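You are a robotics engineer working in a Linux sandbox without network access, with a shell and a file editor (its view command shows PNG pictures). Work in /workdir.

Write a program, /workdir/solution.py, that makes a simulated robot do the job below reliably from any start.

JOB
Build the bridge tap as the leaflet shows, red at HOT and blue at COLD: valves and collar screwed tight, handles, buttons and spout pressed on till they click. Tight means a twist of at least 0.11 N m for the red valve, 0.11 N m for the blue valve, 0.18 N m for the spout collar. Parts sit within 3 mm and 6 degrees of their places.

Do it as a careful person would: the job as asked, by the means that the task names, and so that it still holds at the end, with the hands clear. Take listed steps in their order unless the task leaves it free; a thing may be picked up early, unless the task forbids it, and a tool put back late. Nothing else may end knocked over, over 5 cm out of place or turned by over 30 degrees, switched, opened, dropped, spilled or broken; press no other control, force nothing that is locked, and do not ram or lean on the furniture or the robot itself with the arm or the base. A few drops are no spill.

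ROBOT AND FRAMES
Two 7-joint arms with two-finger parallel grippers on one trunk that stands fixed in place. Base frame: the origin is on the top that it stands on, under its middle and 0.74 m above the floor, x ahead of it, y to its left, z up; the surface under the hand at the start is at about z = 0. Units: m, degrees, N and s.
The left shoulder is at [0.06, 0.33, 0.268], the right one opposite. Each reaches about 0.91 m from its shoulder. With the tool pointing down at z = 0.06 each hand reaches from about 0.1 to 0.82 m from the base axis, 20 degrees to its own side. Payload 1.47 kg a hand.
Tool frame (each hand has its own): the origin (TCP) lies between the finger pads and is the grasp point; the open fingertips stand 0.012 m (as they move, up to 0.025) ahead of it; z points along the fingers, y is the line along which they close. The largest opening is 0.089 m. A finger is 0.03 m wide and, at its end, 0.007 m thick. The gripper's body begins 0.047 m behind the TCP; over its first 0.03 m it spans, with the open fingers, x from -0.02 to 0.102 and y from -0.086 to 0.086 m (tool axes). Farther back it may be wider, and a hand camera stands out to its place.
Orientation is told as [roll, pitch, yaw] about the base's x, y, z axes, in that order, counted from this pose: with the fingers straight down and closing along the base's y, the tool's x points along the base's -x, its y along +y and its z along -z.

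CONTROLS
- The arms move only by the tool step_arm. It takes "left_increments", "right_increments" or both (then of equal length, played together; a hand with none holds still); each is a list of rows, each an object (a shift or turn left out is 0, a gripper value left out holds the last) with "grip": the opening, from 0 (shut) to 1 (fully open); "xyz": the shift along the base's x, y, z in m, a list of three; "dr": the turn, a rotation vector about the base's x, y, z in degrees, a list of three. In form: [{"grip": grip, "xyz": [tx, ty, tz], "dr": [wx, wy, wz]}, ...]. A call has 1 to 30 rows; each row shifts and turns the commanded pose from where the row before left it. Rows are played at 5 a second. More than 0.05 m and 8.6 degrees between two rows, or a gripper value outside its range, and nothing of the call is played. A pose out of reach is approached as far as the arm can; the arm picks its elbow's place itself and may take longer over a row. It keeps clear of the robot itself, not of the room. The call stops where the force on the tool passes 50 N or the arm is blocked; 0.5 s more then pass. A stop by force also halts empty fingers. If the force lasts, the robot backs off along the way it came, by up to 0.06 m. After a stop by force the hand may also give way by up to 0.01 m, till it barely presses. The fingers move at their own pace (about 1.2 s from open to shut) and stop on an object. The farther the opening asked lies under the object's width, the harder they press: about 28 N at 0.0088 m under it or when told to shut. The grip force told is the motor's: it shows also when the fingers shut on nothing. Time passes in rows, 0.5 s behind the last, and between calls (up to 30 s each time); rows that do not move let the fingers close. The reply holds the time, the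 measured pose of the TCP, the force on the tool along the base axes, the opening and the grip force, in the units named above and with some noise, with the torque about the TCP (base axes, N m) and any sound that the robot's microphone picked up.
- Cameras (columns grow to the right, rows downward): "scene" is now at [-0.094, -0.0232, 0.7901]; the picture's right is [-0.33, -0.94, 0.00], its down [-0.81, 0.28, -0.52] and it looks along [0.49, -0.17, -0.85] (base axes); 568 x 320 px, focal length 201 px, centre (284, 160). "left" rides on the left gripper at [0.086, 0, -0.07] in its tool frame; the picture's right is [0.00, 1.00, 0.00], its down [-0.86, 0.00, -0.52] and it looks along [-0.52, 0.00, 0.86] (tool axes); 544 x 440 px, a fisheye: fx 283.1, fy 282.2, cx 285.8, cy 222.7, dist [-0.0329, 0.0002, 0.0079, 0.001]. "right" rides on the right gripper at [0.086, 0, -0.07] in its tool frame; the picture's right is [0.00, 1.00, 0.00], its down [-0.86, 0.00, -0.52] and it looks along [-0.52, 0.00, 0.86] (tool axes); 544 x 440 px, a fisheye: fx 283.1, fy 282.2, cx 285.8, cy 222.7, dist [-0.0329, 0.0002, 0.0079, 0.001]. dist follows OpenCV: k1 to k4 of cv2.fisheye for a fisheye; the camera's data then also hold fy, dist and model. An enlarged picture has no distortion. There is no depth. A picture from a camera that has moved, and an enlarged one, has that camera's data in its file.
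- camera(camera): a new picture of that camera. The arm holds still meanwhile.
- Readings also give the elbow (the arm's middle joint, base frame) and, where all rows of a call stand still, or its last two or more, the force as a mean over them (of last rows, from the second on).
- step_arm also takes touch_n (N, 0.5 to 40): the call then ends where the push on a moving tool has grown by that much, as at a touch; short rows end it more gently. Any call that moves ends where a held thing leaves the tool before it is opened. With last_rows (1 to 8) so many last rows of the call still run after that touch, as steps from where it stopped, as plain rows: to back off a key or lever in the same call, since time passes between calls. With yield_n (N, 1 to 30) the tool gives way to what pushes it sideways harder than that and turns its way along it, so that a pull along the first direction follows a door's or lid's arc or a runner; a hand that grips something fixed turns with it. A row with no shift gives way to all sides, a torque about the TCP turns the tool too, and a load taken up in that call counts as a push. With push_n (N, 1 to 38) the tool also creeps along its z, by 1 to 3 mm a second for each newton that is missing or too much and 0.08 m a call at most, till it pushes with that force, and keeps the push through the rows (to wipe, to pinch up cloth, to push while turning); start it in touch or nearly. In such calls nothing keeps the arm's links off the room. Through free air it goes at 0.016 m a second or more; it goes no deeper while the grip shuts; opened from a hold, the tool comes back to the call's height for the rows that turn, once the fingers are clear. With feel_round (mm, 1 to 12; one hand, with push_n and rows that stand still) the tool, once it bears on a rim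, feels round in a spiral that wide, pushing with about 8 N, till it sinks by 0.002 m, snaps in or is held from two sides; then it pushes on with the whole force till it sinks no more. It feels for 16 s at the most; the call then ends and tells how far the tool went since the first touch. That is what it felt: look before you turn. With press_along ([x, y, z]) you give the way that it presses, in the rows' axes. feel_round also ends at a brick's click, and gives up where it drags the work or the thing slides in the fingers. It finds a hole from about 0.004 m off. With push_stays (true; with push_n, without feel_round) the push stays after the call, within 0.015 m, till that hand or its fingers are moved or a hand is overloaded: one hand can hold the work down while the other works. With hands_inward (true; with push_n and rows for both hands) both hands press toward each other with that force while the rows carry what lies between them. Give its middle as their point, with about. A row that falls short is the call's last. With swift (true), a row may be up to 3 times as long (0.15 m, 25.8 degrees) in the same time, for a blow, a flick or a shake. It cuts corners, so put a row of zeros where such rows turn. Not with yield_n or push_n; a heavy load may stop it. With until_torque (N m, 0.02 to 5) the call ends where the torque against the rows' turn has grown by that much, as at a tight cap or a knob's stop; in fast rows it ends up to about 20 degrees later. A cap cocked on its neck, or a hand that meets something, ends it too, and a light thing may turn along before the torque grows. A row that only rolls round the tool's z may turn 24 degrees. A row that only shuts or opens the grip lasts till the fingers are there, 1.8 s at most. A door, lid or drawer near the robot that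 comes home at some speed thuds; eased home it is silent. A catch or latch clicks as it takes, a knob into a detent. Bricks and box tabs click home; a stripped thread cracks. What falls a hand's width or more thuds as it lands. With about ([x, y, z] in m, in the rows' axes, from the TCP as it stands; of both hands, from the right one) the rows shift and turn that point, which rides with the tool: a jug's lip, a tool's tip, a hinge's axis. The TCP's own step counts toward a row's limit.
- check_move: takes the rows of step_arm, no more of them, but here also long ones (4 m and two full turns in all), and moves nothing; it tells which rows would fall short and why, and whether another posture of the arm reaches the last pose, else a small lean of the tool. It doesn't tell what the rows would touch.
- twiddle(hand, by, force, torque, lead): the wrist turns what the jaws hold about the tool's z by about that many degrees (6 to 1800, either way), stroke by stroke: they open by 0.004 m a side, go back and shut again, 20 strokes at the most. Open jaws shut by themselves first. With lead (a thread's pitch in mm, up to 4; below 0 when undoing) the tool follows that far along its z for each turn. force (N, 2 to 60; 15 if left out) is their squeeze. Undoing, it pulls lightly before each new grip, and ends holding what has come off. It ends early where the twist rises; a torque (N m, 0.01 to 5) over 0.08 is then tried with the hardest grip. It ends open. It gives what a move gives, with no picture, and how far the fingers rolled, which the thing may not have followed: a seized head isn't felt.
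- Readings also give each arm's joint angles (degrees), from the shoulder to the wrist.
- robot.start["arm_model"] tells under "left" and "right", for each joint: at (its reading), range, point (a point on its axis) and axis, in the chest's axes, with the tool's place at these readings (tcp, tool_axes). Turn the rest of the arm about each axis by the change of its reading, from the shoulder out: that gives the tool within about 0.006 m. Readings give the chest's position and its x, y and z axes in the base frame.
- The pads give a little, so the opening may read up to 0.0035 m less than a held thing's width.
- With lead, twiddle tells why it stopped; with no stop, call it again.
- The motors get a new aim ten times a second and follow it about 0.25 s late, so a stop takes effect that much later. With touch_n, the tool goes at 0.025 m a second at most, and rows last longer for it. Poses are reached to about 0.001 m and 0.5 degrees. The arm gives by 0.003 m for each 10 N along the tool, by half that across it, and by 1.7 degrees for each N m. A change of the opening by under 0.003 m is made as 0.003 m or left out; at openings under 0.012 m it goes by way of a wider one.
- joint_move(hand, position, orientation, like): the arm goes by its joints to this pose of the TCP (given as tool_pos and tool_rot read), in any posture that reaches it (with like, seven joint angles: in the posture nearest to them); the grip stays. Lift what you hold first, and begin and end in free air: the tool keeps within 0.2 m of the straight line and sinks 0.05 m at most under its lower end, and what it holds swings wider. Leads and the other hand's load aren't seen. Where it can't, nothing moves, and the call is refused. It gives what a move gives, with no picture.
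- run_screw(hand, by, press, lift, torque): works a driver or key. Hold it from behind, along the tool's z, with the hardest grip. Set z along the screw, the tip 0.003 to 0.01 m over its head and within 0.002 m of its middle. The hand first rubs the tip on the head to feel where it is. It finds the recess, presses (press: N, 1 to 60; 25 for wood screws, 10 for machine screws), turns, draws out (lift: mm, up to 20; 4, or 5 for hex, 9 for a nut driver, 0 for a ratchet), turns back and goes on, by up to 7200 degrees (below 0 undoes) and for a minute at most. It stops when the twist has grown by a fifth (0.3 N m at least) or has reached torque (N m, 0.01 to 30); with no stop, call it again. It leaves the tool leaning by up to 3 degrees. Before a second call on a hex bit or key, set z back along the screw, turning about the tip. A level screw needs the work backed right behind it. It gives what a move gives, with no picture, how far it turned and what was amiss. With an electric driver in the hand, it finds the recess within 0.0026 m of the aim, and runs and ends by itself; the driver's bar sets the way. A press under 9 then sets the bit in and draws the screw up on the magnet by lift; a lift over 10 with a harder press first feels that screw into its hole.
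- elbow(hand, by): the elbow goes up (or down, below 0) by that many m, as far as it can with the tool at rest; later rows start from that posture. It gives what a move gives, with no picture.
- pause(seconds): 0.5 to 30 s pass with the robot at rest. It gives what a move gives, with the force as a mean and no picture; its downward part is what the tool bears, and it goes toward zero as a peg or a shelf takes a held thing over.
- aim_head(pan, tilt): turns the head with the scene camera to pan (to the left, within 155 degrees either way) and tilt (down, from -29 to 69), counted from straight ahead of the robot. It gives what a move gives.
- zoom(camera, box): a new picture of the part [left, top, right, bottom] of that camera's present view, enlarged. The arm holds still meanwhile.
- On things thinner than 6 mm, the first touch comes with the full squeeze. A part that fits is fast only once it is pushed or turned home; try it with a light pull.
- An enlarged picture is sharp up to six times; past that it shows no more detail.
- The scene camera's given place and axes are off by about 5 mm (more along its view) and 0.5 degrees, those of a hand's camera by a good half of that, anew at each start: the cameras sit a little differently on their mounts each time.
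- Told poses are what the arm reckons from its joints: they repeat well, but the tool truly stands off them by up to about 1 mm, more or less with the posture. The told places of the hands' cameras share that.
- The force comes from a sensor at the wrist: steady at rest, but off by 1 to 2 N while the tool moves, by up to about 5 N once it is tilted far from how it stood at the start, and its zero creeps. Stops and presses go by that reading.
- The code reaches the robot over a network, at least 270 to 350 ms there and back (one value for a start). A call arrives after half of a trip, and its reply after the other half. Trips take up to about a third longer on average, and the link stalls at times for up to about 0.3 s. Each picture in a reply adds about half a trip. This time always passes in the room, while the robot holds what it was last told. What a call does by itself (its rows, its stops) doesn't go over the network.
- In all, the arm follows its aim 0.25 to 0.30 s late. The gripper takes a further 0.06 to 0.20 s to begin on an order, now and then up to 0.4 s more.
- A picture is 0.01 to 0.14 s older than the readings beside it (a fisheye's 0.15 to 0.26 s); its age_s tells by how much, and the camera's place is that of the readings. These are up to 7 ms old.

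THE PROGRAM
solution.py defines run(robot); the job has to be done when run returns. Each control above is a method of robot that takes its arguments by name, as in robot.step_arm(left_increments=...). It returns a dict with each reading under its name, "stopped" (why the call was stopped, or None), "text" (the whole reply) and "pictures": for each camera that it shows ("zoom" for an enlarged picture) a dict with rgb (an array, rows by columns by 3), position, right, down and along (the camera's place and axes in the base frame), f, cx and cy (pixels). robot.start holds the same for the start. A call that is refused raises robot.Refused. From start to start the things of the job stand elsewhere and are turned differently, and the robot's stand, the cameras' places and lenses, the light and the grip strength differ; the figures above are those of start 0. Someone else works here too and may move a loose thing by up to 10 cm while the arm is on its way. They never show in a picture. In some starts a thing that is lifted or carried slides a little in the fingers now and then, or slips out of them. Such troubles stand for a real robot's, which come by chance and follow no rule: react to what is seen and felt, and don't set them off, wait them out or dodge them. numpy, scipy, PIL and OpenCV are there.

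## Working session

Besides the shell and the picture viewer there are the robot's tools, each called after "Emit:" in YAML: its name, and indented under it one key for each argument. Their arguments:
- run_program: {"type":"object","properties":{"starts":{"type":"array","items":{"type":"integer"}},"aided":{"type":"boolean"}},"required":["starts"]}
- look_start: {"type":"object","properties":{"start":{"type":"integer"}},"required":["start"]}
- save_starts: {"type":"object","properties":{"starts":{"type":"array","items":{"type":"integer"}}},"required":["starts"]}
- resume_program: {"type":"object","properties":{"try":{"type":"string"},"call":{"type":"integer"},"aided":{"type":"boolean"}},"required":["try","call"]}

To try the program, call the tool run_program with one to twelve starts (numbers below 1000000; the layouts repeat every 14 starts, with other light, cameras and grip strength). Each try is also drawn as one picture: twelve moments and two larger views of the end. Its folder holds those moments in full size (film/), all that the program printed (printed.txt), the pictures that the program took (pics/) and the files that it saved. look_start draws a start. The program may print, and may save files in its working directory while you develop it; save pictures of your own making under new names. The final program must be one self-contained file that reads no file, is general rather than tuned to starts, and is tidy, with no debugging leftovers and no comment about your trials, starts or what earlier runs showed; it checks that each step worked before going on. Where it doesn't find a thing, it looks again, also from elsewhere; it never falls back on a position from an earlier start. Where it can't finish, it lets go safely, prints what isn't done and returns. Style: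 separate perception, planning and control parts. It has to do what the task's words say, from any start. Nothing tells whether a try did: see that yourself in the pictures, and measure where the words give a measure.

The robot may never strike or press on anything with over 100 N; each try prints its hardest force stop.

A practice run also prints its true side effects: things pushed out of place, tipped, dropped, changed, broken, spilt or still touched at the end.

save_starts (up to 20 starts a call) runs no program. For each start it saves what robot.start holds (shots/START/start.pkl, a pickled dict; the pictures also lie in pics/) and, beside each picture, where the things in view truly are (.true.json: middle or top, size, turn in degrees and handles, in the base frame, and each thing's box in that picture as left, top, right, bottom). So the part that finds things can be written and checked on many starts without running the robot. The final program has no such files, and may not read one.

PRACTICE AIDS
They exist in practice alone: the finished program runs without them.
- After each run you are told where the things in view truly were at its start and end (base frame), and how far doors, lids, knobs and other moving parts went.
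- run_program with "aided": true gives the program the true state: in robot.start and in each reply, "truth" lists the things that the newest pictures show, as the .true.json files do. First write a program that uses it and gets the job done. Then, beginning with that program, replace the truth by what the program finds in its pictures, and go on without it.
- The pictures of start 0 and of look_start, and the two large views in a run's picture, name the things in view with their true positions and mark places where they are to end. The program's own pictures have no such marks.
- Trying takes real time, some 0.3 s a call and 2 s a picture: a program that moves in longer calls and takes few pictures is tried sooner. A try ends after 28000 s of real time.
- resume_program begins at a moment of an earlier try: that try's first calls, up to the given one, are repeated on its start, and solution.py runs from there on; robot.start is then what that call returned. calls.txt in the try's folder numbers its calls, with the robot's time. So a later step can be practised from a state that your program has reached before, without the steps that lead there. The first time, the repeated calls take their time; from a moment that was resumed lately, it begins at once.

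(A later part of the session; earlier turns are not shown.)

```bash
cd /workdir; cat src/g_grasp.py src/g_look.py exp/debug.py mk.sh ed.py
```

```text
HOVER = 0.05
OVERSHOOT = 0.0015


def shows_spigot(grasps):
    """At which grasps of the spout the hand's camera sees the spigot."""
    spigot = UP * 0.012
    local = np.einsum("ni,nij->nj", spigot - grasps[:, :3, 3], grasps[:, :3, :3])
    ahead = unit(local - MOUNT[:3, 3]) @ MOUNT[:3, 2] > np.cos(np.radians(38))
    return (ahead & ~blocked(MOUNT[:3, 3], local, hand_cover(BY_PIPE.width))
            & ~blocked(spigot, apply(grasps, MOUNT[None, :3, 3])[:, 0], cover_of(SPOUT.shape, np.eye(4))))


@functools.lru_cache(maxsize=None)
def grasps_of(hold, fine):
    """Tool poses in a part's frame, their costs, and for each the number of its direction."""
    tip, line, found = fingertip(hold.width), hold.line, []
    anchors = line[12::12] if hold is BY_PIPE else line.mean(0, keepdims=True)
    depths = (2.5, 4, 6, 8.5, 12, 16) if fine else (4, 6, 8.5, 12, 16, 22)
    across, tilts = range(-15, 16, 3) if fine else (0, -6, 6, -11, 11), range(-165, 181, 15)
    if hold is BY_BALLS:
        depths, across, tilts = (6.5, 8.5), (0,), (0, -10, 10, 170, 180, 190)
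    offsets = np.array([(x * MM, 0, depth * MM - tip) for depth in depths for x in across])
    frames = hold.frames or about_axis(*range(0, 360, 6 if fine else 20))
    for way, (frame, tilt) in enumerate(itertools.product(frames, tilts)):
        axes = frame @ TOOL_DOWN @ spin((0, 1, 0), tilt)
        places = (anchors[:, None] + offsets @ axes.T).reshape(-1, 3)
        x, y, z = np.moveaxis((line - places[:, None]) @ axes, 2, 0)
        on = (np.abs(x) < 0.0135) & (np.abs(y) < hold.width / 2 + 0.001) & (z < tip - 0.002) & (z > tip - 0.036)
        count = np.maximum(on.sum(1), 1)
        edge = np.maximum((z * on).sum(1) / count - tip + 0.008, 0) + 0.3 * np.abs((x * on).sum(1)) / count
        costs = 1 - np.minimum(count, 24) / min(len(line), 24) + 60 * edge + 2 * np.tile(offsets[:, 2] + tip, len(anchors))
        poses = np.tile(pose(axes=axes), (len(places), 1, 1))
        poses[:, :3, 3] = places
        if hold is BY_PIPE:
            costs += 6 * ~shows_spigot(poses)
        good = on.sum(1) >= hold.cover
        found.append((poses[good], costs[good], np.full(good.sum(), way)))
    return [np.concatenate(column) for column in zip(*found)]


def backed(tool, distance=HOVER):
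    """The pose from which the open hand comes to a grasp, and to which it withdraws."""
    return shifted(tool, distance * unit(UP - tool[:3, 2]))


def pickable(thing, hold, fine):
    """The grasps of a thing that come from above, with their costs and directions."""
    grasps, costs, ways = grasps_of(hold, fine)
    tools = thing.place @ grasps
    slopes = np.abs(tools[:, 2, :3])
    lowest = tools[:, 2, 3] - slopes @ (0.012, hold.width / 2 + 0.008, fingertip(hold.width))
    good = (tools[:, 2, 2] < -0.45) & (slopes[:, 1] < (0.75 if fine and thing.place[2, 2] < 0.7 else 0.3)) & (lowest > 0)
    return grasps[good], (costs + 2.5 * (1 + tools[:, 2, 2]) + 4 * slopes[:, 1])[good], ways[good]


def tightness(space, tools):
    """The cost of how near the gripper comes to things at these grasps and on its way to them and away."""
    costs = np.zeros(len(tools))
    for away in (lambda T: T, lambda T: backed(T, HOVER / 3), backed, lambda T: raised(T, HOVER / 2)):
        free = np.isfinite(costs)
        if free.any():
            room = space.hand_clearance(np.array([away(T) for T in tools[free]]))
            costs[free] += np.where(room > 0, 200 * np.maximum(0.004 - room, 0), np.inf)
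    return costs


def pick_chain(tool):
    return [backed(tool), tool, raised(tool, HOVER)]


def place_chain(tool, rise):
    return [raised(tool, rise), raised(tool, rise / 2), tool, backed(tool)]


@dataclass
class Transfer:
    """A way to take a thing and put it elsewhere: the grasp, the posture to begin from, the opening and the goals."""
    cost: float = np.inf
    hold: Hold = None
    grasp: np.ndarray = None
    posture: np.ndarray = None
    gap: float = 0.0
    goals: np.ndarray = None


def lean_costs(goals, grasps):
    """For each goal and grasp, the cost of holding the tool other than pointing down; it may not point up."""
    slope = goals[:, 2, :3] @ grasps[:, :3, 2].T
    return np.where(slope < 0.1, 1 + slope, np.inf)


def plan_placing(space, now, grasp, goals, rise):
    """Of the goals for a held part, the best one, the posture above it and the cost."""
    leans = lean_costs(goals, grasp[None])[:, 0]
    goals = goals[leans < leans.min() + 0.02]
    goals = goals[space.hand_clearance(goals @ grasp) > 0] if len(goals) else goals
    for batch in (goals[k::1 + len(goals) // 10] for k in range(min(len(goals), 1 + len(goals) // 10))):
        postures, costs = space.postures([place_chain(T @ grasp, rise) for T in batch], now)
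        if np.isfinite(costs).any():
            return batch[costs.argmin()], postures[costs.argmin()], costs.min()
    return None, None, np.inf


def plan_transfer(space, laden, now, thing, hold, goals, rise, fine):
    """A good way for an arm to take a thing to one of some poses; laden is its free space once it has the thing."""
    best, tried = Transfer(), 0
    grasps, costs, ways = pickable(thing, hold, fine)
    if len(grasps) == 0 or len(goals) == 0:
        return best
    costs = costs + lean_costs(goals, grasps).min(0)
    costs[~space.within_reach(thing.place @ grasps)] = np.inf
    lowest = {way: costs[ways == way].min() for way in np.unique(ways[np.isfinite(costs)])}
    queue = sorted(lowest, key=lowest.get)
    for batch in (queue[k:k + 18] for k in range(0, len(queue), 18)):
        if lowest[batch[0]] + 1 > best.cost or tried >= 12:
            break
        index = np.flatnonzero(np.isin(ways, batch))
        costs[index] += tightness(space, thing.place @ grasps[index])
        index = index[np.argsort(costs[index])][:np.isfinite(costs[index]).sum()]
        leaders = index[np.unique(ways[index], return_index=True)[1]]
        postures, efforts = space.postures([pick_chain(thing.place @ grasps[i]) for i in leaders], now)
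        for k in np.argsort(costs[leaders] + efforts)[:np.isfinite(efforts).sum()]:
            if costs[leaders[k]] + efforts[k] + 0.6 > best.cost or tried >= (3 if best.hold else 12):
                break
            fitting = (i for i in index[ways[index] == ways[leaders[k]]]
                       if laden.hand_clearance(goals[lean_costs(goals, grasps[[i]])[:, 0].argsort()[:24]] @ grasps[i]).max() > 0)
            i = next(fitting, None)
            if i is not None:
                tried += 1
                total = costs[i] + efforts[k] + plan_placing(laden, postures[k], grasps[i], goals, rise)[2]
                if total < best.cost:
                    best = Transfer(total, hold, grasps[i], postures[k], space.gap, goals)
    return best


def alike(kind, T):
    """The poses in which a part does as well as in this one."""
    return np.array([T @ turned(UP, turn) for turn in range(0, 360, kind.period if kind.period > 60 else 20)])


def free_spots(table, obstacles, near, feet, avoid, count=5):
    """Places on the table with room around them: close to a point, far from the robot's feet, not at one to avoid."""
    cells = table.cells(0.02)
    cells = cells[(table.inside(cells) > 0.1) & (np.linalg.norm((cells - avoid)[:, :2], axis=1) > 0.03)]
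    room = obstacles.clearance(np.c_[cells + UP * 0.02, np.zeros(len(cells))], 0.09)
    cramped = np.maximum(0.28 - cdist(cells[:, :2], feet[:, :2]), 0).sum(1)
    costs, spots = np.linalg.norm(cells - near, axis=1) + 4 * (0.09 - room) + 2 * cramped, []
    costs[room < 0.045] = np.inf
    while len(spots) < count and np.isfinite(costs).any():
        spots.append(cells[costs.argmin()])
        costs[np.linalg.norm(cells - spots[-1], axis=1) < 0.1] = np.inf
    return spots


def poses_at(shape, spots, turns):
    """Poses in which a shape touches the table at these spots, turned in these ways and then about the vertical."""
    axes = [spin(UP, yaw) @ R for R in turns for yaw in range(0, 360, 45)]
    return np.array([settled(shape, pose(spot - R @ shape.middle, R), 0.0005) for spot in spots for R in axes])


def put_downs(kind, spots):
    """Sets of poses in which a part may be let go on the table at these spots, the most useful first.

    A handle that is let go on one of its balls, short of standing on edge, falls onto its foot.
    """
    def tilted(tilt):
        return [(tilt, roll) for roll in range(30 * (kind.period == 60), 360, kind.period or 20)]

    if kind is SPOUT:
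        options = [kind.falls]
    elif kind is HANDLE:
        options = [kind.rests, tilted(60), tilted(75), kind.falls]
    elif kind.falls:
        options = [kind.rests] + [tilted(tilt) if tilt < 180 else [(tilt, 0)] for tilt, _ in kind.falls]
    else:
        options = [tilted(90)]
    for option in options:
        yield poses_at(kind.shape, spots, [spin((0, 1, 0), tilt) @ spin(UP, roll) for tilt, roll in option])


def plan_drag(thing, obstacles, table):
    """For a thing that cannot be gripped where it is: its top, and the shifts that draw it clear, the best first."""
    points = apply(thing.place, thing.kind.shape.skin[0])
    upper = points[points[:, 2] > points[:, 2].max() - 0.001]
    top = np.r_[np.median(upper[:, :2], axis=0), upper[:, 2].max()]
    shifts = np.array([0.035 * level(way) for way in range(0, 360, 15)])
    spheres = np.pad(points[::3] + np.linspace(0, shifts, 8)[:, :, None], ((0, 0), (0, 0), (0, 0), (0, 1)))
    room = obstacles.clearance(spheres, 0.3).min(2)
    gains = room.mean(0) + 0.3 * np.minimum(table.inside(top + shifts), 0.15)
    return top, shifts[np.argsort(-gains)[:6]]


def from_above(T, height, gap):
    """The tool pointing down the axis of a thing at T, with its fingertips at a height above the foot."""
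    return T @ pose(UP * (height + fingertip(gap)), TOOL_DOWN)


def plan_strokes(space, now, grips):
    """For turning a part by the last joint from one of these grips: the cost, the posture to begin from and the stroke."""
    postures, costs = space.postures([[raised(T, HOVER), T] for T in grips], now, steady=True)
    for stroke in (240, 120, 60):
        for i in np.argsort(costs)[:np.isfinite(costs).sum()]:
            low = space.arm.solve(grips[i], postures[[i]])[0][0]
            sweep = np.outer(np.linspace(-stroke / 2, stroke / 2, stroke // 10 + 1), np.eye(7)[6]) * space.arm.roll
            if abs(low[6]) + stroke / 2 < 152 and space.clearance(np.vstack([low + sweep, postures[[i]] + sweep[0]])).min() > 0:
                return costs[i] + 240 / stroke, postures[i] + sweep[0], stroke
    return np.inf, None, 0


LOOKING_GAP = 0.016
MOUNT = pose((0.086, 0, -0.07), axes_from((-0.5172, 0, 0.8559), (0, 1, 0)))


def in_sight(camera, spheres, obstacles, cells):
    """Which points just above the table a hand's camera would see from a pose."""
    eye, local = camera[:3, 3], apply(inverse(camera), cells)
    seen = (np.abs(local[:, :2]).max(1) < 0.85 * local[:, 2]) & ~blocked(eye, cells, spheres + (0, 0, 0, 0.008))
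    share = np.array([0.02, 0.04, 0.06, 0.08, 0.1, 0.15, 0.21])[:, None, None] / eye[2]
    along = np.pad(cells[seen] * (1 - share) + eye * share, ((0, 0), (0, 0), (0, 1)), constant_values=0.006)
    seen[seen] = (obstacles.clearance(along, 0.001) > 0).all(0)
    return seen


def best_lookout(space, now, screens, eyes, cells, interest):
    """The posture, with the camera at one of the eyes, that shows most of interest: its gain, itself, the cells seen."""
    best = (0.0, None, None)
    eyes = eyes[np.linalg.norm(eyes - space.arm.shoulder, axis=1) < 0.75]
    if len(eyes) == 0:
        return best
    cameras = np.array([pose(eye, axes_from(-UP, level(turn))) for eye in eyes for turn in range(0, 360, 45)])
    tools = cameras @ inverse(MOUNT)
    free = (space.hand_clearance(tools) > 0.01) & space.within_reach(tools)
    cameras, tools = cameras[free], tools[free]
    gains = np.array([interest @ in_sight(camera, np.vstack([gripper, space.other]), screens, cells)
                      for camera, gripper in zip(cameras, carried(space.hand[space.bulky[len(space.arm.link):]], tools))])
    for batch in np.array_split(np.argsort(-gains), 1 + len(gains) // 24):
        if len(batch) == 0 or gains[batch[0]] * 0.85 <= best[0]:
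            break
        for camera, posture, cost in zip(cameras[batch], *space.postures(tools[batch, None], now)):
            if np.isfinite(cost):
                seen = in_sight(camera, np.vstack([space.arm.spheres(posture, space.gap), space.other]), screens, cells)
                best = max(best, (interest @ seen / (1 + 0.1 * cost), posture, seen), key=lambda found: found[0])
    return best


def plan_berth(space, now, table, cells, weights):
    """A posture in which an arm waits, as little as can be in the way of work at these points of the table."""
    postures = space.arm.poised(np.arange(-165, 170, 5))[:2].reshape(-1, 7)
    turns = np.linspace(space.arm.poised([space.arm.bearing(now)])[0], postures * np.eye(7)[0] + POISED[0], 12)
    room = np.minimum(space.clearance(turns.reshape(-1, 7)).reshape(12, -1).min(0), space.clearance(postures) - 0.015)
    spheres = place_cover(space.arm.frames(postures), space.arm.cover, space.arm.link)[:, space.arm.link >= 3]
    nearness = [np.exp(-cdist(cells[:, :2], arm[:, :2]).min(1) / 0.12) @ weights / weights.sum() for arm in spheres]
    outside = np.maximum(-0.15 - table.inside(space.arm.tool(postures)[:, :3, 3]), 0)
    return postures[(nearness + 0.2 * outside + 0.0002 * np.abs(postures[:, 0]) + (room < 0.005)).argmin()]




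# ---- development logging (not part of the final program) ----
import pickle, time, builtins, traceback
np.set_printoptions(precision=4, suppress=True, linewidth=220)
_out = open('out.txt', 'w'); _D = dict(views=[], events=[], link=None, zooms=0)
def _log(*a): builtins.print('%6.1f' % (_D['link'].readings['t'] if _D['link'] else 0), *a, file=_out, flush=True)
def _mm(v): return '[' + ' '.join('%.1f' % (1000 * x) for x in np.ravel(v)) + ']'
def _step(a, b): d = difference(a, b); return _mm(d[:3]) + '[' + ' '.join('%.1f' % x for x in np.degrees(d[3:])) + ']'
def _pack(t): return (t.kind.name, t.place.copy(), t.trust)
def _state(w): return dict(table=(w.table.place, w.table.half), tap=w.tap and _pack(w.tap), leaflet=w.leaflet and _pack(w.leaflet), hot=w.hot, loose=[_pack(t) for t in w.loose], mounted={SEATS.index(s): _pack(t) for s, t in w.mounted.items()}, fallen=[k.name for k in w.fallen])
def _event(kind, **k): _D['events'].append(dict(kind=kind, t=_D['link'].readings['t'], **k))
def _wrap(owner, name):
    def deco(f):
        old = getattr(owner, name) if owner else globals()[name]
        new = lambda *a, **k: f(old, *a, **k)
        setattr(owner, name, new) if owner else globals().__setitem__(name, new)
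    return deco
_calls = open('moves.txt', 'w')
@_wrap(Link, 'call')
def _(old, s, name, **k):
    _D['link'] = s; _D['n'] = _D.get('n', 0) + 1
    try: r = old(s, name, **k)
    except Refusal as e: _log('REFUSED', str(e)[:200]); raise
    if name == 'zoom': _D['zooms'] += 1
    elif name == 'camera': pass
    else:
        h = k.get('hand') or ('left' if 'left_increments' in k else 'right'); rows = k.get(h + '_increments')
        builtins.print(_D['n'], r['t'], name[:4], h[0], (len(rows), {a: np.round(b, 4).tolist() for a, b in rows[0].items()}) if rows else np.round(k.get('like', [])), {a: b for a, b in k.items() if a in ('touch_n', 'until_torque', 'feel_round', 'push_n')} or '', '|', r[h + '_tool_pos'], r[h + '_tool_rot'], 'lag', _step(next(x for x in s.hands if x.side == h).tool, next(x for x in s.hands if x.side == h).target), 'F', r[h + '_contact_force'], 'M', r[h + '_moment'], r[h + '_finger_gap'], r[h + '_grasp_force'], np.round(r[h + '_joint angles']), r.get('heard') or '', (r['stopped'] or '')[:150], file=_calls, flush=True)
        if r.get('heard'): _log('   heard', r['heard'], 'F', r[h + '_contact_force'])
        if r['stopped'] and not any(w in r['stopped'] for w in ('as was asked', 'push on')): _log('   stopped', _D['n'], r['stopped'][:170])
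    return r
@_wrap(Hand, 'zoom')
def _(old, s, *a):
    v = old(s, *a); v.id = _D['zooms']
    _D['views'].append(dict(id=v.id, f=v.f, cx=v.centre[0] + .5, cy=v.centre[1] + .5, camera=v.camera, body=v.body, tool=v.screens[0][1], gap=s.gap, hand=s.side, t=s.link.readings['t'])); return v
@_wrap(None, 'stitched')
def _(old, views): v = old(views); v.id = tuple(x.id for x in views); return v
@_wrap(None, 'true_mount')
def _(old, mount, shots): m, share = old(mount, shots); _log('mount', _step(m, mount), '%.2f' % share); return m, share
@_wrap(World, 'find_fixtures')
def _(old, w, views): old(w, views); _log('fixtures', w.tap and (_mm(w.tap.place[:2, 3]), round(heading(w.tap.place[:3, 0]), 1), w.hot), w.leaflet and _mm(w.leaflet.place[:2, 3]))
@_wrap(World, 'update')
def _(old, w, view):
    _event('update', view=view.id, world=_state(w)); t = time.process_time(); won = old(w, view)
    _log(' view', view.id, '%.1fs' % (time.process_time() - t), ', '.join('%s%s %.2f' % (t.kind.name.replace('index ', '').replace('swan neck ', ''), '' if usual(t) else '(fallen)', t.trust) for t in won), '| missing', [k.name for k in w.missing()] or ''); return won
@_wrap(None, 'in_fingers')
def _(old, view, thing, tool):
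    _event('held', view=view.id, thing=_pack(thing)); new, share = old(view, thing, tool)
    _log('  held', view.id, _step(inverse(tool) @ new.place, inverse(tool) @ thing.place), '%.2f' % share); return new, share
@_wrap(World, 'align')
def _(old, w, view, seat, screens=()):
    _event('align', view=view.id, world=_state(w), seat=SEATS.index(seat), screens=[p for _, p in screens]); a = w.seat_pose(seat, 0); rise, share = old(w, view, seat, screens)
    _log('  align', view.id, _mm((w.seat_pose(seat, 0) - a)[:2, 3]), '->', _mm(w.seat_pose(seat, 0)[:2, 3]), 'yaw %.2f rise %.1f share %.2f' % (heading(w.tap.place[:3, 0]), rise * 1000, share)); return rise, share
@_wrap(World, 'on_seat')
def _(old, w, view, seat, rise):
    _event('on_seat', view=view.id, world=_state(w), seat=SEATS.index(seat), rise=rise); _D['sup'] = []; t = old(w, view, seat, rise)
    _log('  on_seat', view.id, _step(t.place, w.seat_pose(seat, seat.home)) if t else None, ' '.join('%.2f' % s for s in _D['sup'])); return t
@_wrap(World, 'best_on_seat')
def _(old, *a): t, s = old(*a); _D['sup'].append(s); return t, s
@_wrap(World, 'bareness')
def _(old, *a): s = old(*a); _D['sup'].append(s); return s
@_wrap(Step, 'do')
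def _(old, f): _D['world'] = f.world; _D['seat'] = f.seat; _log('=====', f.seat.name, 'call', _D['n']); return old(f)
@_wrap(Step, 'choose')
def _(old, f, thing):
    t = time.process_time(); h, tr, d = old(f, thing)
    if h is None: _log(' NO PLAN', _mm(thing.middle), '%.1fs' % (time.process_time() - t))
    else: _log(' plan', _mm(thing.middle), 'tilt %.0f' % angle(thing.place[:3, 2], UP), h.side, 'direct' if d else 'RELAY>%.0f' % angle(tr.goals[0, :3, 2], UP), 'cost %.1f gap %.1f lean %.0f/%.0f' % (tr.cost, tr.gap * 1000, angle((thing.place @ tr.grasp)[:3, 2], -UP), angle(tr.grasp[:3, 2], -UP)), '%.1fs' % (time.process_time() - t))
    return h, tr, d
@_wrap(Porter, 'found_again')
def _(old, f, h, thing):
    seen = old(f, h, thing); seen or _log(' NOT THERE'); return seen
@_wrap(Porter, 'as_planned')
def _(old, f, h, seen, thing, tr):
    ok = old(f, h, seen, thing, tr); _log(' again' if ok else ' NOT AS PLANNED', _step(seen.place, thing.place)); return ok
@_wrap(Porter, 'pick')
def _(old, f, h, thing, tr): old(f, h, thing, tr); _log(' picked gap', h.gap, h.reading('grasp_force'))
@_wrap(World, 'read_labels')
def _(old, w, views): old(w, views); _log('labels', w.hot)
@_wrap(Hand, 'lower')
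def _(old, h, depth):
    z, a, n = h.force, h.held.place[:3, 3], _D['n']; ok = old(h, depth); b = h.held.place[:3, 3]; c = (h.tool @ h.mount)[:3, 3]
    _log(' lower' if ok else ' STUCK', h.side[0], 'steps', _D['n'] - n - 1, 'foot', _mm(b), 'off', _mm((b - _D['world'].seat_pose(_D['seat'], _D['seat'].carried)[:3, 3]) @ spin(UP, heading(b - c))), 'F', np.round((h.force - z) @ spin(UP, heading(b - c)), 1)); return ok
@_wrap(Hand, 'press')
def _(old, h, zero):
    n, a = h.link.clicks, h.tool[:3, 3]; ok = old(h, zero); _log(' pressed' if h.link.clicks > n else ' NO CLICK' if ok else ' NO TOUCH', 'from z', _mm(a[2]), 'by', _mm(h.tool[:3, 3] - a)); return ok
@_wrap(Hand, 'swing')
def _(old, h, q):
    ok = old(h, q)
    if not ok: _log('STRAYED', h.side, np.round(q), np.round(h.joints))
    return ok
@_wrap(Space, 'route')
def _(old, s, a, b, rng):
    t = time.process_time(); way = old(s, a, b, rng); t = time.process_time() - t
    if way is None or t > 3: _log('NOWAY' if way is None else ' slow route', np.round(a), np.round(b), '%.1fs' % t, s.clearance(np.array([a, b])))
    return way
@_wrap(Step, 'stroke')
def _(old, f, h, stroke):
    went = old(f, h, stroke)
    if f.tight: _log(' tight after %.0f' % f.screwed, 'M', h.reading('moment'), 'F', h.force, h.gap, h.side)
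    return went
@_wrap(Porter, 'recover')
def _(old, f):
    import sys; e = sys.exc_info(); _log('TROUBLE', e[1], [x.name for x in traceback.extract_tb(e[2]) if x.name not in ('_', '<lambda>')], 'call', _D['n']); _D['troubles'] = _D.get('troubles', 0) + 1
    if _D['troubles'] > 8: raise SystemError('too many troubles')
    return old(f)
_run = run
def run(robot):
    try: _run(robot)
    except Exception: _log(traceback.format_exc()); builtins.print('CRASH', traceback.format_exc()[-300:])
    finally:
        _log('END troubles', _D.get('troubles', 0), 'MB', __import__('resource').getrusage(0).ru_maxrss // 1024, 'cpu %.0f' % time.process_time()); pickle.dump(dict(views=_D['views'], events=_D['events']), open('log.pkl', 'wb'))
#!/bin/bash
cd /workdir; cat src/*.py "$@" > solution.py; python3 -m pyflakes solution.py 2>/dev/null | grep -v "redefinition of unused '_'"; python3 -c "compile(open('solution.py').read(),'s','exec')"
import os
def path(f): return f if f.startswith('/') else '/workdir/'+f if '/' in f else '/workdir/src/'+f
def sub(f,a,b,n=1):
    f=path(f); s=open(f).read(); assert s.count(a)>=1,(f,a); open(f,'w').write(s.replace(a,b) if n==0 else s.replace(a,b,n))
def between(f,a,b,new):
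    f=path(f); s=open(f).read(); i=s.index(a); j=s.index(b,i+1) if b else len(s); open(f,'w').write(s[:i]+new+s[j:])
```

```bash
cd /workdir; cat lg.sh seg.sh mv.sh ctx.sh; ls runs | tail -14; nproc; free -g | head -2; W=170 ./lg.sh 030_start34 'bush|STUCK|TROUBLE|lower' | tail -22 | cut -c1-200
```

```text
#!/bin/bash
# lg.sh run_start [pattern to keep] : compact log
grep -E "${2:-=====|TROUBLE|STUCK|lower|plan|NOT |NO CLICK|tight|STRAYED|NOWAY|REFUSED|stopped|END|Error}" /workdir/runs/$1/out.txt | sed "s/  */ /g;s/'//g;s/, /,/g" | cut -c1-${W:-170}
#!/bin/bash
# seg.sh run t0 t1 [drop regex]
awk -v a=$2 -v b=$3 '$1+0>=a && $1+0<=b' runs/$1/out.txt | grep -v -E "REFUSED|heard thud|${4:-zzzz}" | sed -E "s/  */ /g;s/'//g;s/, /,/g;s/ \| missing *$//;s/; the commanded.*//;s/-0\.0/0/g;s/\b0\.0\b/0/g;s/\[do,/[/;s/ [0-9.]+s( |$)/ /" | cut -c1-${W:-130}
#!/bin/bash
# mv.sh run_start from to : compact moves
awk -v a=$2 -v b=$3 '$1>=a && $1<=b' /workdir/runs/$1/moves.txt | sed -E "s/'//g; s/, dr: \[-?0.0, -?0.0, -?0.0\]//; s/\[ *-?[0-9]+\. +-?[0-9]+\..*\] +(stopped|$|snap|thud)/\1/; s/, /,/g; s/\b0\.([0-9])/.\1/g; s/  */ /g; s/stopped in row/ROW/; s/ hand\)//; s/the force on the tool//" | cut -c1-${W:-230}
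#!/bin/bash
# ctx.sh run regex before after : log lines around matches
grep -E -B${3:-6} -A${4:-2} "$2" runs/$1/out.txt | grep -v -E "REFUSED|heard thud" | sed "s/  */ /g;s/'//g;s/, /,/g;s/ | missing *$//;s/; the commanded.*//" | cut -c1-${W:-130}
029_start8
029_start9
030_start30
030_start31
030_start32
030_start33
030_start34
030_start35
030_start36
030_start37
030_start38
030_start39
030_start40
030_start41
2
               total        used        free      shared  buff/cache   available
Mem:               3           0           3           0           0           3
 537.5 lower l steps 0 foot [229.6 -139.8 106.5] off [0.1 -0.2 -1.5] F [ 0.2 -0.2 -0.1]
 702.1 lower l steps 0 foot [229.8 40.3 115.6] off [-0.1 -0.4 -0.4] F [ 0.2 -0.2 1.2]
 758.2 lower l steps 0 foot [229.5 -139.5 115.7] off [-0.2 -0.2 -0.3] F [-0.2 -0.2 1.3]
 819.1 lower l steps 1 foot [229.6 40.0 153.0] off [-0.3 -0.1 2.0] F [-0.4 -0.4 -0.5]
 887.1 lower l steps 0 foot [229.8 -139.7 150.9] off [0.0 0.1 -0.1] F [0.1 0.1 0.5]
 966.2 lower r steps 7 foot [230.7 41.7 169.8] off [-0.3 0.4 1.3] F [0.2 0.4 0.7]
1040.2 lower r steps 0 foot [230.4 -139.5 168.4] off [0.2 0.4 -0.1] F [ 0.3 -0.5 0. ]
1069.5 ===== nylon bush call 584
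1080.2 view 82 0.5s nylon bush 1.73 | missing 
1093.1 view 83 0.6s nylon bush 1.62 | missing 
1129.3 STUCK r steps 7 foot [230.7 -48.3 127.5] off [0.3 0.3 8.5] F [-0. 0.4 0.1]
1144.3 STUCK r steps 7 foot [230.6 -48.2 127.7] off [0.3 0.5 8.7] F [0.6 0.4 0.5]
1159.2 STUCK r steps 7 foot [231.9 -48.7 128.5] off [-1.1 0.1 9.5] F [0.2 0.1 0.2]
1176.1 STUCK r steps 7 foot [230.3 -47.6 127.5] off [1.2 0.1 8.5] F [0.1 0.2 0.6]
1191.0 STUCK r steps 7 foot [230.2 -48.7 126.9] off [0.4 1.0 7.9] F [ 0.1 -0. 0.5]
1206.1 STUCK r steps 7 foot [233.1 -46.7 129.2] off [-0.6 -2.4 10.2] F [ 0.2 -0.2 0.3]
1209.0 TROUBLE the nylon bush did not go in [do,bring,insert] call 677
1244.7 view 96 0.7s nylon bush 1.75 | missing 
1269.0 view 97 1.3s nylon bush 1.70 | missing 
1293.7 lower l steps 0 foot [229.8 -49.1 117.4] off [-0.2 -0.7 -1.6] F [ 0. 0.1 -0.2]
1347.2 lower l steps 0 foot [230.0 -50.0 124.5] off [-0.0 -0.8 0.0] F [-0. -0.4 1.1]
1490.8 lower l steps 0 foot [229.9 -49.4 117.5] off [-0.3 -0.4 1.0] F [0. 0. 0.1]
```

```bash
cd /workdir; cat rp.py; cat crop.py | head -40
```

```text
"""offline replay of a run's views"""
import glob,pickle,numpy as np,cv2,sys,os,re
from PIL import Image
from dev import *
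S=load()
KINDS={k.name:k for k in S.BLOCKS+S.PARTS+(S.TAP,S.LEAFLET)}
class Run:
    def __init__(s,name):
        s.dir=sorted(glob.glob('/workdir/runs/*%s'%name))[-1] if not os.path.isdir('/workdir/runs/'+name) else '/workdir/runs/'+name
        d=pickle.load(open(s.dir+'/log.pkl','rb')); s.meta={v['id']:v for v in d['views']}; s.events=d['events']
        s.pics=sorted(glob.glob(s.dir+'/pics/*_zoom.png'),key=lambda f:int(os.path.basename(f).split('_')[0]))
    def rgb(s,i):
        f=s.dir+'/v%03d.jpg'%i
        return np.array(Image.open(f if os.path.exists(f) else s.pics[i-1]).convert('RGB'))
    def view(s,i):
        if isinstance(i,tuple): return S.stitched([s.view(k) for k in i])
        m=s.meta[i]
        v=S.View(dict(rgb=s.rgb(i),f=m['f'],cx=m['cx'],cy=m['cy']),m['camera'],m['body'],[(S.fingers_shape(m['gap']),m['tool'])]); v.id=i
        return v
    def event(s,kind,view):
        return next(e for e in s.events if e['kind']==kind and (e['view']==view or isinstance(e['view'],tuple) and view in e['view']))
def thing(p): return S.Thing(KINDS[p[0]],p[1].copy(),p[2])
def world(d):
    w=S.World(S.Table(d['table'][0],*(2*d['table'][1]))); w.tap=d['tap'] and thing(d['tap']); w.leaflet=d['leaflet'] and thing(d['leaflet']); w.hot=d['hot']
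    w.loose=[thing(p) for p in d['loose']]; w.mounted={S.SEATS[k]:thing(p) for k,p in d['mounted'].items()}; w.fallen={KINDS[n] for n in d['fallen']}
    return w
def montage(ims,cols,out='m.png',size=544):
    ims=[cv2.resize(i,(size,size),interpolation=cv2.INTER_AREA) if i.shape[:2]!=(size,size) else i for i in ims]
    while len(ims)%cols: ims.append(np.zeros_like(ims[0]))
    cv2.imwrite(out,np.vstack([np.hstack(ims[k:k+cols]) for k in range(0,len(ims),cols)]))
def show(r,i,overlay=True):
    ev=[e for e in r.events if e['view']==i or isinstance(e['view'],tuple) and i in e['view']]
    v=r.view(ev[0]['view'] if ev else i); im=draw(S,v,[],gamma=0.8); held=[]
    for e in ev if overlay else []:
        if e['kind']=='held':
            t,sh=S.in_fingers(v,thing(e['thing']),v.screens[0][1]); held=[t.screen]; draw(S,v,[t.screen],col=(255,255,0),im=im)
        if e['kind']=='align':
            w=world(e['world']); seat=S.SEATS[e['seat']]; sc=[(seat.kind.shape,p) for p in e['screens']]
            z,_=w.align(v,seat,sc); bb=[(t.kind.shape,S.raised(t.place,z)) for t in w.built]; draw(S,v,bb,bb+sc,im=im)
        if e['kind']=='on_seat':
            w=world(e['world']); t=w.on_seat(v,S.SEATS[e['seat']],e['rise']); draw(S,v,[t.screen] if t else [],[x.screen for x in w.built],col=(255,0,255),im=im)
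        if e['kind']=='update':
            w=world(e['world']); draw(S,v,[t.screen for t in w.loose],col=(0,0,255),im=im); won=w.update(v); draw(S,v,[t.screen for t in won+w.fixed],im=im)
    cv2.putText(im,str(i),(5,20),0,0.7,(0,255,255),2)
    return im
if __name__=='__main__':
    a=sys.argv[1:]; plain='-p' in a; a=[x for x in a if x!='-p']; ims=[]
    for x in a:
        if not x.isdigit(): r=Run(x)
        else: ims.append(show(r,int(x),not plain))
    montage(ims,min(3,len(ims)) if len(ims)!=4 else 2)
"""crop.py RUN views... : close crops around the seat / held thing"""
from rp import *
ims=[]; R=float(os.environ.get('R',0.022))
for x in sys.argv[1:]:
    if not x.isdigit(): r=Run(x); continue
    i=int(x); v=r.view(i); ev=[e for e in r.events if e['view']==i]; e=ev[-1]
    if e['kind']=='held': p=thing(e['thing']).middle
    else: s=S.SEATS[e['seat']]; p=world(e['world']).seat_pose(s,s.mouth+0.004)[:3,3]
    c=v.project(p).astype(int); h=int(R*v.scale(p)); im=cv2.copyMakeBorder(v.rgb[...,::-1],400,400,400,400,0)[c[1]-h+400:c[1]+h+400,c[0]-h+400:c[0]+h+400]
    im=cv2.resize(im,(260,260)); cv2.putText(im,x,(5,20),0,0.7,(0,255,255),2); ims.append(im)
montage(ims,min(5,len(ims)),size=260)
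```

```bash
cd /workdir; awk '$1>=606 && $1<=622' runs/030_start34/moves.txt | cut -c1-420 | sed "s/'//g; s/, /,/g; s/  */ /g"
```

```text
606 1113.0 step r (3,{xyz: [0.0,0.0,-0.004],dr: [0.0,-0.0,-0.0]}) {touch_n: 7} | [0.2336,-0.0531,0.1902] [-0.3,-14.6,140.0] lag [0.4 -0.9 0.4][0.2 -0.2 -0.2] F [0.6,0.4,-0.1] M [-0.05,0.09,0.03] 0.0288 28.0 [ 49. -26. 0. 149. 18. 58. 80.] 
608 1115.7 step r (1,{xyz: [0.001,0.0015,-0.0094],dr: [-0.0375,-0.0414,-0.1832]}) | [0.2341,-0.0505,0.1806] [-0.3,-14.6,140.0] lag [-0.1 0.2 0.2][0.2 -0.1 0.0] F [0.5,0.6,0.0] M [-0.08,0.08,0.03] 0.0288 27.4 [ 49. -25. 1. 150. 18. 56. 79.] 
610 1117.8 step r (1,{xyz: [0.0002,-0.0003,0.0001],dr: [-0.0734,-0.1237,0.0004]}) | [0.2341,-0.0506,0.1805] [-0.3,-14.7,140.0] lag [-0.4 0.4 0.0][0.4 0.1 0.0] F [0.6,0.7,0.2] M [-0.09,0.1,0.04] 0.0288 27.9 [ 49. -25. 1. 150. 18. 56. 79.] 
611 1120.1 step r (9,{xyz: [0.0,0.0,-0.0027],dr: [0.0,-0.0,-0.0]}) {touch_n: 3} | [0.2344,-0.0508,0.1666] [0.2,-14.4,139.9] lag [-0.1 0.2 10.2][-0.2 0.1 0.0] F [0.3,0.3,0.3] M [-0.07,0.11,0.03] 0.0288 28.0 [ 49. -23. 1. 151. 18. 54. 78.] stopped in row 7 (right hand): the force on the tool changed by as much as was asked; the commanded pose now lies on the rows line,as far along as t
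612 1121.5 step r (4,{xyz: [0.0,0.0,-0.0026],dr: [-0.0,0.0,0.0]}) {touch_n: 3} | [0.2344,-0.0508,0.1666] [0.1,-14.4,139.9] lag [-0.1 0.2 10.2][-0.1 0.1 0.0] F [0.5,0.1,0.2] M [-0.05,0.12,0.03] 0.0288 28.2 [ 49. -23. 1. 151. 18. 54. 78.] stopped in row 2 (right hand): the force on the tool changed by as much as was asked; the commanded pose now lies on the rows line,as far along as t
613 1122.8 step r (4,{xyz: [0.0,0.0,-0.0026],dr: [-0.0,0.0,0.0]}) {touch_n: 3} | [0.2343,-0.0508,0.1665] [0.1,-14.4,139.9] lag [-0.2 0.2 10.1][-0.1 0.1 0.0] F [0.5,0.3,0.4] M [-0.08,0.12,0.04] 0.0288 28.1 [ 49. -23. 1. 151. 18. 54. 78.] stopped in row 2 (right hand): the force on the tool changed by as much as was asked; the commanded pose now lies on the rows line,as far along as t
614 1124.1 step r (4,{xyz: [0.0,0.0,-0.0025],dr: [-0.0,0.0,0.0]}) {touch_n: 3} | [0.2343,-0.0508,0.1665] [0.2,-14.4,139.9] lag [-0.2 0.2 10.1][-0.2 0.1 0.0] F [0.2,0.3,0.2] M [-0.08,0.1,0.03] 0.0288 27.8 [ 48. -23. 1. 151. 18. 54. 78.] stopped in row 2 (right hand): the force on the tool changed by as much as was asked; the commanded pose now lies on the rows line,as far along as t
615 1125.4 step r (4,{xyz: [0.0,0.0,-0.0025],dr: [-0.0,0.0,0.0]}) {touch_n: 3} | [0.2343,-0.0508,0.1665] [0.1,-14.4,139.9] lag [-0.2 0.2 10.1][-0.1 0.1 0.0] F [0.6,0.2,0.0] M [-0.05,0.13,0.04] 0.0288 27.3 [ 48. -23. 1. 151. 18. 54. 78.] stopped in row 2 (right hand): the force on the tool changed by as much as was asked; the commanded pose now lies on the rows line,as far along as t
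616 1126.7 step r (4,{xyz: [0.0,0.0,-0.0025],dr: [-0.0,0.0,0.0]}) {touch_n: 3} | [0.2342,-0.0509,0.1663] [0.2,-14.4,139.9] lag [-0.3 0.1 9.9][-0.2 0.1 0.0] F [0.3,0.4,0.0] M [-0.1,0.12,0.04] 0.0288 27.4 [ 48. -23. 1. 151. 19. 54. 78.] stopped in row 2 (right hand): the force on the tool changed by as much as was asked; the commanded pose now lies on the rows line,as far along as t
617 1128.0 step r (4,{xyz: [0.0,0.0,-0.0025],dr: [-0.0,0.0,0.0]}) {touch_n: 3} | [0.2342,-0.0508,0.1664] [0.1,-14.4,140.0] lag [-0.3 0.2 10.0][-0.1 0.1 0.1] F [0.3,0.6,0.2] M [-0.08,0.09,0.04] 0.0288 28.0 [ 48. -23. 1. 151. 19. 54. 78.] stopped in row 2 (right hand): the force on the tool changed by as much as was asked; the commanded pose now lies on the rows line,as far along as t
618 1129.3 step r (4,{xyz: [0.0,0.0,-0.0025],dr: [-0.0,0.0,0.0]}) {touch_n: 3} | [0.2341,-0.051,0.1663] [0.1,-14.4,139.9] lag [-0.4 0.0 9.9][-0.1 0.1 0.0] F [0.4,0.4,0.3] M [-0.09,0.1,0.04] 0.0288 27.7 [ 48. -23. 1. 151. 19. 54. 78.] stopped in row 2 (right hand): the force on the tool changed by as much as was asked; the commanded pose now lies on the rows line,as far along as t
619 1130.8 step r (3,{xyz: [0.0,0.0,0.0047],dr: [-0.0,0.0,0.0]}) | [0.235,-0.0516,0.1805] [0.1,-14.4,139.9] lag [0.5 -0.6 0.0][-0.1 0.1 0.0] F [0.6,0.6,-0.1] M [-0.08,0.11,0.03] 0.0288 27.9 [ 48. -24. 1. 149. 18. 57. 79.] 
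621 1132.9 step r (1,{xyz: [0.0001,0.0001,0.0001],dr: [0.0075,0.0271,0.0002]}) | [0.235,-0.0516,0.1804] [0.1,-14.4,139.9] lag [0.5 -0.7 -0.2][-0.1 0.1 0.0] F [0.9,0.5,-0.3] M [-0.06,0.16,0.03] 0.0288 28.1 [ 48. -24. 1. 149. 18. 57. 79.] 
622 1135.3 step r (9,{xyz: [0.0,0.0,-0.0027],dr: [0.0,0.0,-0.0]}) {touch_n: 3} | [0.2343,-0.051,0.1668] [0.2,-14.4,139.9] lag [-0.2 -0.1 10.3][-0.2 0.1 0.0] F [0.4,0.2,0.0] M [-0.05,0.15,0.03] 0.0288 27.6 [ 48. -23. 2. 151. 19. 54. 78.] stopped in row 7 (right hand): the force on the tool changed by as much as was asked; the commanded pose now lies on the rows line,as far along as t
```

```bash
cd /workdir; export OMP_NUM_THREADS=1 OPENBLAS_NUM_THREADS=1; ./seg.sh 030_start34 1075 1150; python3 rp.py 030_start34 84 86 87
```

```text
1080.2 view 82 nylon bush 1.73
1080.2 plan [253.5 -468.5 12.5] tilt 0 right direct cost 1.3 gap 42.0 lean 15/15 
1093.1 view 83 nylon bush 1.62
1093.1 again [0.4 1.8 0][0 0 0]
1101.5 held 84 [0.2 0 0.9][0 -0.4 0] 0.83
1101.5 picked gap 0.0288 27.3
1113.0 held 85 [0 0 -0.1][0 -0.1 0] 0.83
1113.0 align 85 [1.1 1.5] -> [231.1 -48.1] yaw 0.10 rise 0.1 share 0.64
1115.7 held 86 [-0.3 0 0.2][0 -0.1 0] 0.82
1115.7 align 86 [0.1 -0.1] -> [231.1 -48.2] yaw 0.08 rise 0 share 0.65
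1129.3 STUCK r steps 7 foot [230.7 -48.3 127.5] off [0.3 0.3 8.5] F [-0. 0.4 0.1]
1130.8 held 87 [0 0 0][0 0 0] 0.83
1130.8 align 87 [0.1 0.2] -> [231.2 -48.0] yaw 0.08 rise 0.2 share 0.67
1144.3 STUCK r steps 7 foot [230.6 -48.2 127.7] off [0.3 0.5 8.7] F [0.6 0.4 0.5]
1145.8 held 88 [0.1 0 0][0 0.1 0] 0.83
1145.8 align 88 [-0.1 0.1] -> [231.1 -47.9] yaw 0.08 rise 0.1 share 0.66
```

View /workdir/m.png

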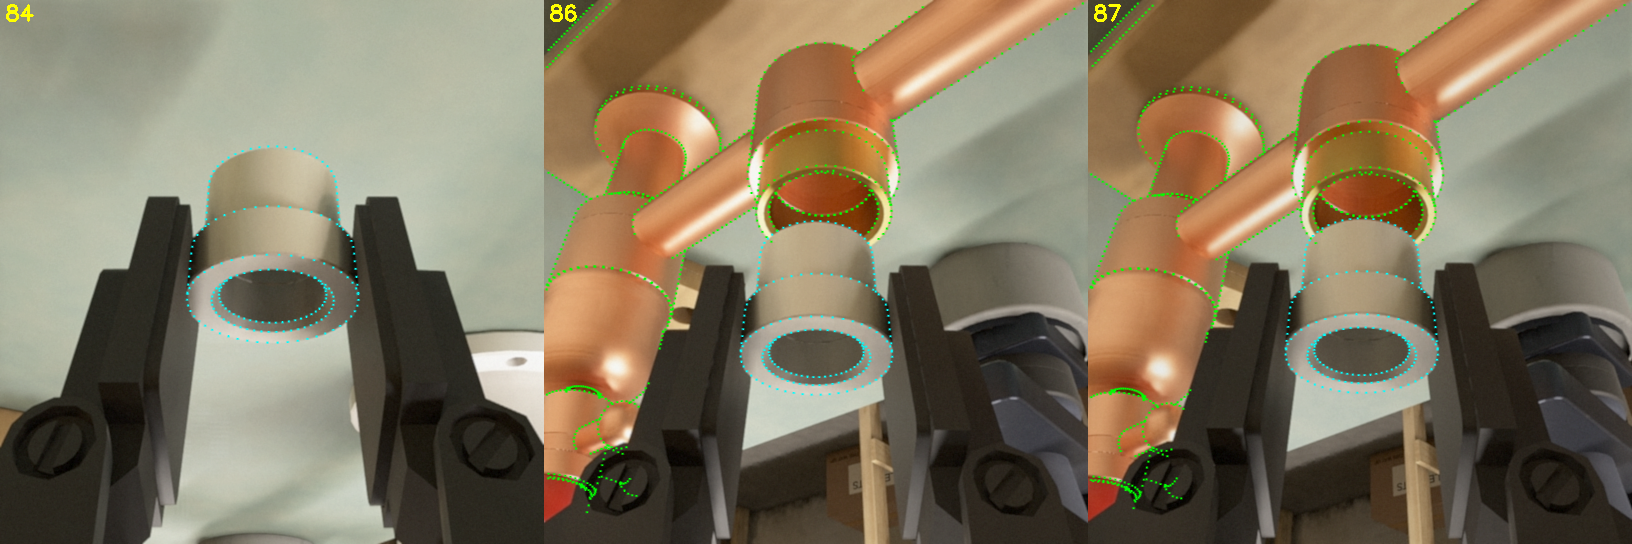

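```bash
cd /workdir; export OMP_NUM_THREADS=1 OPENBLAS_NUM_THREADS=1; ./seg.sh 030_start37 60 420 | head -40; grep -n "touch_n': 4\|touch_n': 15" runs/030_start37/moves.txt | head -8 | cut -d' ' -f1 | tr '\n' ' '; cat t32.py
```

```text
 82.8 view 15 valve block 1.76,blue valve 1.69,red valve 1.63,red button 1.86
 82.8 NO PLAN [163.8 -67.3 12.0] 
 114.1 view 16 blue valve 1.67,red valve 1.57
 133.6 view 17 valve block 1.79,red valve 1.63,blue valve 1.56
 133.6 plan [160.0 -66.1 12.3] tilt 89 left RELAY>90 cost 1.9 gap 74.0 lean 14/88 
 149.9 view 18 red valve 0.39,blue button 1.58
 149.9 NOT AS PLANNED [1.7 0 0.9][-1.2 -0.6 -1.0]
 149.9 NO PLAN [162.2 -65.9 12.4] 
 164.9 view 19 blue valve 1.69,red valve 1.57
 183.1 view 20 valve block 0.63,red valve 1.64
 183.1 NO PLAN [161.5 -66.9 12.2] 
 196.6 view 21 valve block 0.34,red valve 1.68
 212.9 view 22 valve block 0.63,red valve 1.65
 212.9 NO PLAN [162.1 -66.6 12.3] 
 226.3 view 23 valve block 0.34,red valve 1.68
 242.8 view 24 valve block 0.59,red valve 1.63
 242.8 NO PLAN [162.7 -66.6 12.2] 
 255.2 view 25 valve block 0.34,red valve 1.71
 271.8 view 26 valve block 1.66,red valve 1.63
 271.8 NO PLAN [163.4 -65.8 12.0] 
 285.7 view 27 valve block 0.33,red valve 1.69
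 302.5 view 28 valve block 1.60,red valve 1.66
 302.5 NO PLAN [163.8 -66.0 12.8] 
 318.6 view 29 valve block 0.48,red valve 1.79
 329.6 TROUBLE the red valve could not be picked up [bring] call 152
 341.5 align 30 [-2.0 0.5] -> [229.7 -160.0] yaw -0.13 rise -1.0 share 0.60
 341.5 on_seat 30 None 0.14 0.78
 349.1 view 31 valve block 1.71,red valve 1.67,blue valve 1.63
 349.1 NO PLAN [163.4 -66.2 12.1] 
 363.4 view 32 valve block 0.43,red valve 1.76
 380.1 view 33 valve block 1.73,red valve 1.66
 380.1 NO PLAN [163.7 -66.8 11.9] 
 395.6 view 34 valve block 0.39,red valve 1.76
 412.8 view 35 valve block 0.62,red valve 1.68
 412.8 NO PLAN [163.8 -66.7 12.1] 
41:57 42:58 59:78 60:79 71:92 72:93 83:106 84:107 from rp import *; import types,time
np.set_printoptions(precision=3,suppress=True,linewidth=220)
r=Run('026_start9'); crew=S.Crew(types.SimpleNamespace(start=pickle.load(open('shots/9/start.pkl','rb')))); crew.world=w=world(r.event('update',17)['world'])
for h in crew.hands: h.link.readings[h.side+'_joint angles']=list(crew.berths[h])
p=S.Porter(crew); th=w.known(S.RED_VALVE)[0]; st=S.Step(p,S.SEATS[0]); t=time.time(); print(st.choose(th)[0],time.time()-t)
top,shifts=S.plan_drag(th,p.obstacles(0.07,th),w.table); print(top,[round(S.heading(s)) for s in shifts])
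for shift in shifts:
    tools=[S.from_above(S.pose(top+off*shift,S.spin(S.UP,turn)),0.001,0) for off in (0,0.12) for turn in range(0,360,30)]
    print([crew.space(h,0,without=th).postures([[S.raised(T,S.HOVER),T,S.shifted(T,shift)] for T in tools],h.joints)[1].min() for h in crew.hands])
g,c,ways=S.grasps_of(S.BY_PIPE,False); ok=S.shows_spigot(g)
for fr in range(4): print(fr,[(t,int(100*ok[ways==fr*24+k].mean())) for k,t in enumerate(range(-165,181,15)) if (ways==fr*24+k).any() and abs(t)<=90])
```

```bash
cd /workdir; export OMP_NUM_THREADS=1 OPENBLAS_NUM_THREADS=1; ./mv.sh 030_start37 55 60; ./mv.sh 030_start37 77 81;  ./mv.sh 030_start37 91 94; python3 rp.py 030_start37 15 19 22 -p; ./lg.sh 030_start37 'plan|picked|TROUBLE|=====' | tail -22
```

```text
56 117.3 step l (2,{xyz: [-.0015,.0005,-.0189]}) | [.1558,-.0757,.0609] [-.1,-.1,90.0] lag [-.1 .4 -.6][.1 -.1 -.0] F [-.1,.0,.4] M [.01,-.01,.0] .0 22.6 
57 119.7 step l (9,{xyz: [.0,.0,-.002]}) {touch_n: 4} | [.1555,-.0761,.0501] [-.1,.0,90.0] lag [-.4 -.0 6.6][-.0 -.1 .0] F [.0,.0,.1] M [.0,-.01,.0] .0 23.0 ROW 8 (left:  changed by as much as was asked; the commanded pose now lie
58 123.0 step l (12,{xyz: [-.0028,-.0008,.0]}) {touch_n: 15} | [.122,-.0859,.0501] [-.1,.0,90.0] lag [-.1 -.8 .0][.0 -.1 .0] F [.0,.0,-.1] M [.0,-.02,.01] .0 23.0 
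59 124.8 step l (5,{xyz: [.0,.0,.01]}) | [.1226,-.0852,.1006] [-.1,.1,90.0] lag [.5 -.1 .5][-.1 -.1 .0] F [.0,.2,-.1] M [-.03,-.01,.0] .0 23.1 
60 126.4 join l 
77 168.1 step l (2,{xyz: [-.0005,-.0001,-.0191]}) | [.1558,-.0752,.0613] [-.1,.0,89.9] lag [-.4 .6 -.2][-.0 -.1 -.1] F [-.2,.0,.2] M [.0,-.04,.01] .0 20.9 
78 170.5 step l (9,{xyz: [.0,.0,-.002]}) {touch_n: 4} | [.1561,-.0761,.0498] [-.1,.1,90.0] lag [-.1 -.3 6.3][-.1 -.1 .0] F [.0,-.1,.3] M [.01,-.01,.01] .0 21.1 ROW 8 (left:  changed by as much as was asked; the commanded pose now 
79 173.8 step l (12,{xyz: [-.0028,-.0008,.0]}) {touch_n: 15} | [.1226,-.0859,.0497] [-.1,.1,89.9] lag [.3 -1.1 -.1][-.1 -.1 -.1] F [.0,.0,.1] M [-.01,-.02,-.01] .0 20.8 
80 175.9 step l (6,{xyz: [.0,.0,.0083]}) | [.1223,-.0849,.0997] [-.1,.1,90.0] lag [-.0 -.1 -.1][-.1 -.1 .0] F [.0,.2,-.3] M [-.02,.0,.0] .0 20.6 
81 177.6 join l 
91 199.3 step l (2,{xyz: [.0002,.0004,-.019]}) | [.157,-.0758,.061] [.0,.2,.1] lag [-.2 .2 -.4][-.0 .2 .1] F [-.1,.2,.1] M [-.04,-.03,-.01] .0 22.7 
92 201.7 step l (9,{xyz: [.0,.0,-.002]}) {touch_n: 4} | [.1571,-.0765,.0514] [.0,.1,.1] lag [-.1 -.5 8.0][-.0 .1 .1] F [-.3,.3,.1] M [-.04,-.04,.0] .0 23.3 ROW 8 (left:  changed by as much as was asked; the commanded pose now lies
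93 205.0 step l (12,{xyz: [-.0028,-.0008,.0]}) {touch_n: 15} | [.1238,-.0858,.0512] [-.1,.1,.1] lag [.4 -.7 -.2][-.1 .1 .1] F [.0,.1,.1] M [-.01,.01,.0] .0 22.3 
94 206.9 step l (5,{xyz: [.0,.0,.01]}) | [.123,-.0853,.1013] [-.1,.1,.1] lag [-.4 -.2 -.1][-.1 .1 .1] F [-.2,.0,-.1] M [.01,-.04,-.01] .0 23.3 
1874.4 plan [216.9 3.4 12.2] tilt 90 left RELAY>90 cost 1.7 gap 79.0 lean 1/90 1.6s
1896.0 picked gap 0.0664 26.9
1926.4 plan [401.2 -99.2 12.0] tilt 92 left direct cost 2.1 gap 39.8 lean 17/75 1.2s
1943.8 picked gap 0.0276 27.3
2155.8 ===== valve shroud at HOT call 1073
2163.1 plan [423.3 -496.4 15.5] tilt 0 right direct cost 1.8 gap 49.5 lean 0/0 2.2s
2188.9 picked gap 0.0372 27.5
2262.1 ===== valve shroud at COLD call 1142
2271.5 plan [90.8 -719.4 15.5] tilt 0 right direct cost 2.7 gap 49.5 lean 0/0 3.0s
2292.2 picked gap 0.036 27.7
2295.0 TROUBLE the valve shroud slipped out of the fingers [do,bring,insert,carry,send,travel,follow,<genexpr>,swing,checked] call 1160
2323.0 plan [162.3 -662.9 15.5] tilt 0 right direct cost 2.9 gap 49.5 lean 0/0 8.7s
2353.4 TROUBLE the valve shroud slipped out of the fingers [do,bring,pick,glide,move,play,checked] call 1190
2384.0 plan [164.0 -668.2 15.5] tilt 0 right RELAY>0 cost 1.1 gap 49.5 lean 0/0 11.1s
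2410.8 picked gap 0.0369 27.8
2443.0 plan [401.4 -456.6 15.5] tilt 0 left direct cost 3.8 gap 49.5 lean 45/45 10.1s
2483.1 picked gap 0.0369 27.5
2513.9 ===== cross handle at HOT call 1272
2522.3 plan [369.9 80.3 11.0] tilt 0 left direct cost 0.6 gap 57.5 lean 0/0 0.4s
2540.1 picked gap 0.044 26.9
2548.4 TROUBLE the cross handle was not made out in the fingers [do,bring,insert,aim] call 1295
 def _(old,f): _D[world] = f.world; _D[seat] = f.seat; _log(=====,f.seat.name,call,_D[n]); return old(f)
```

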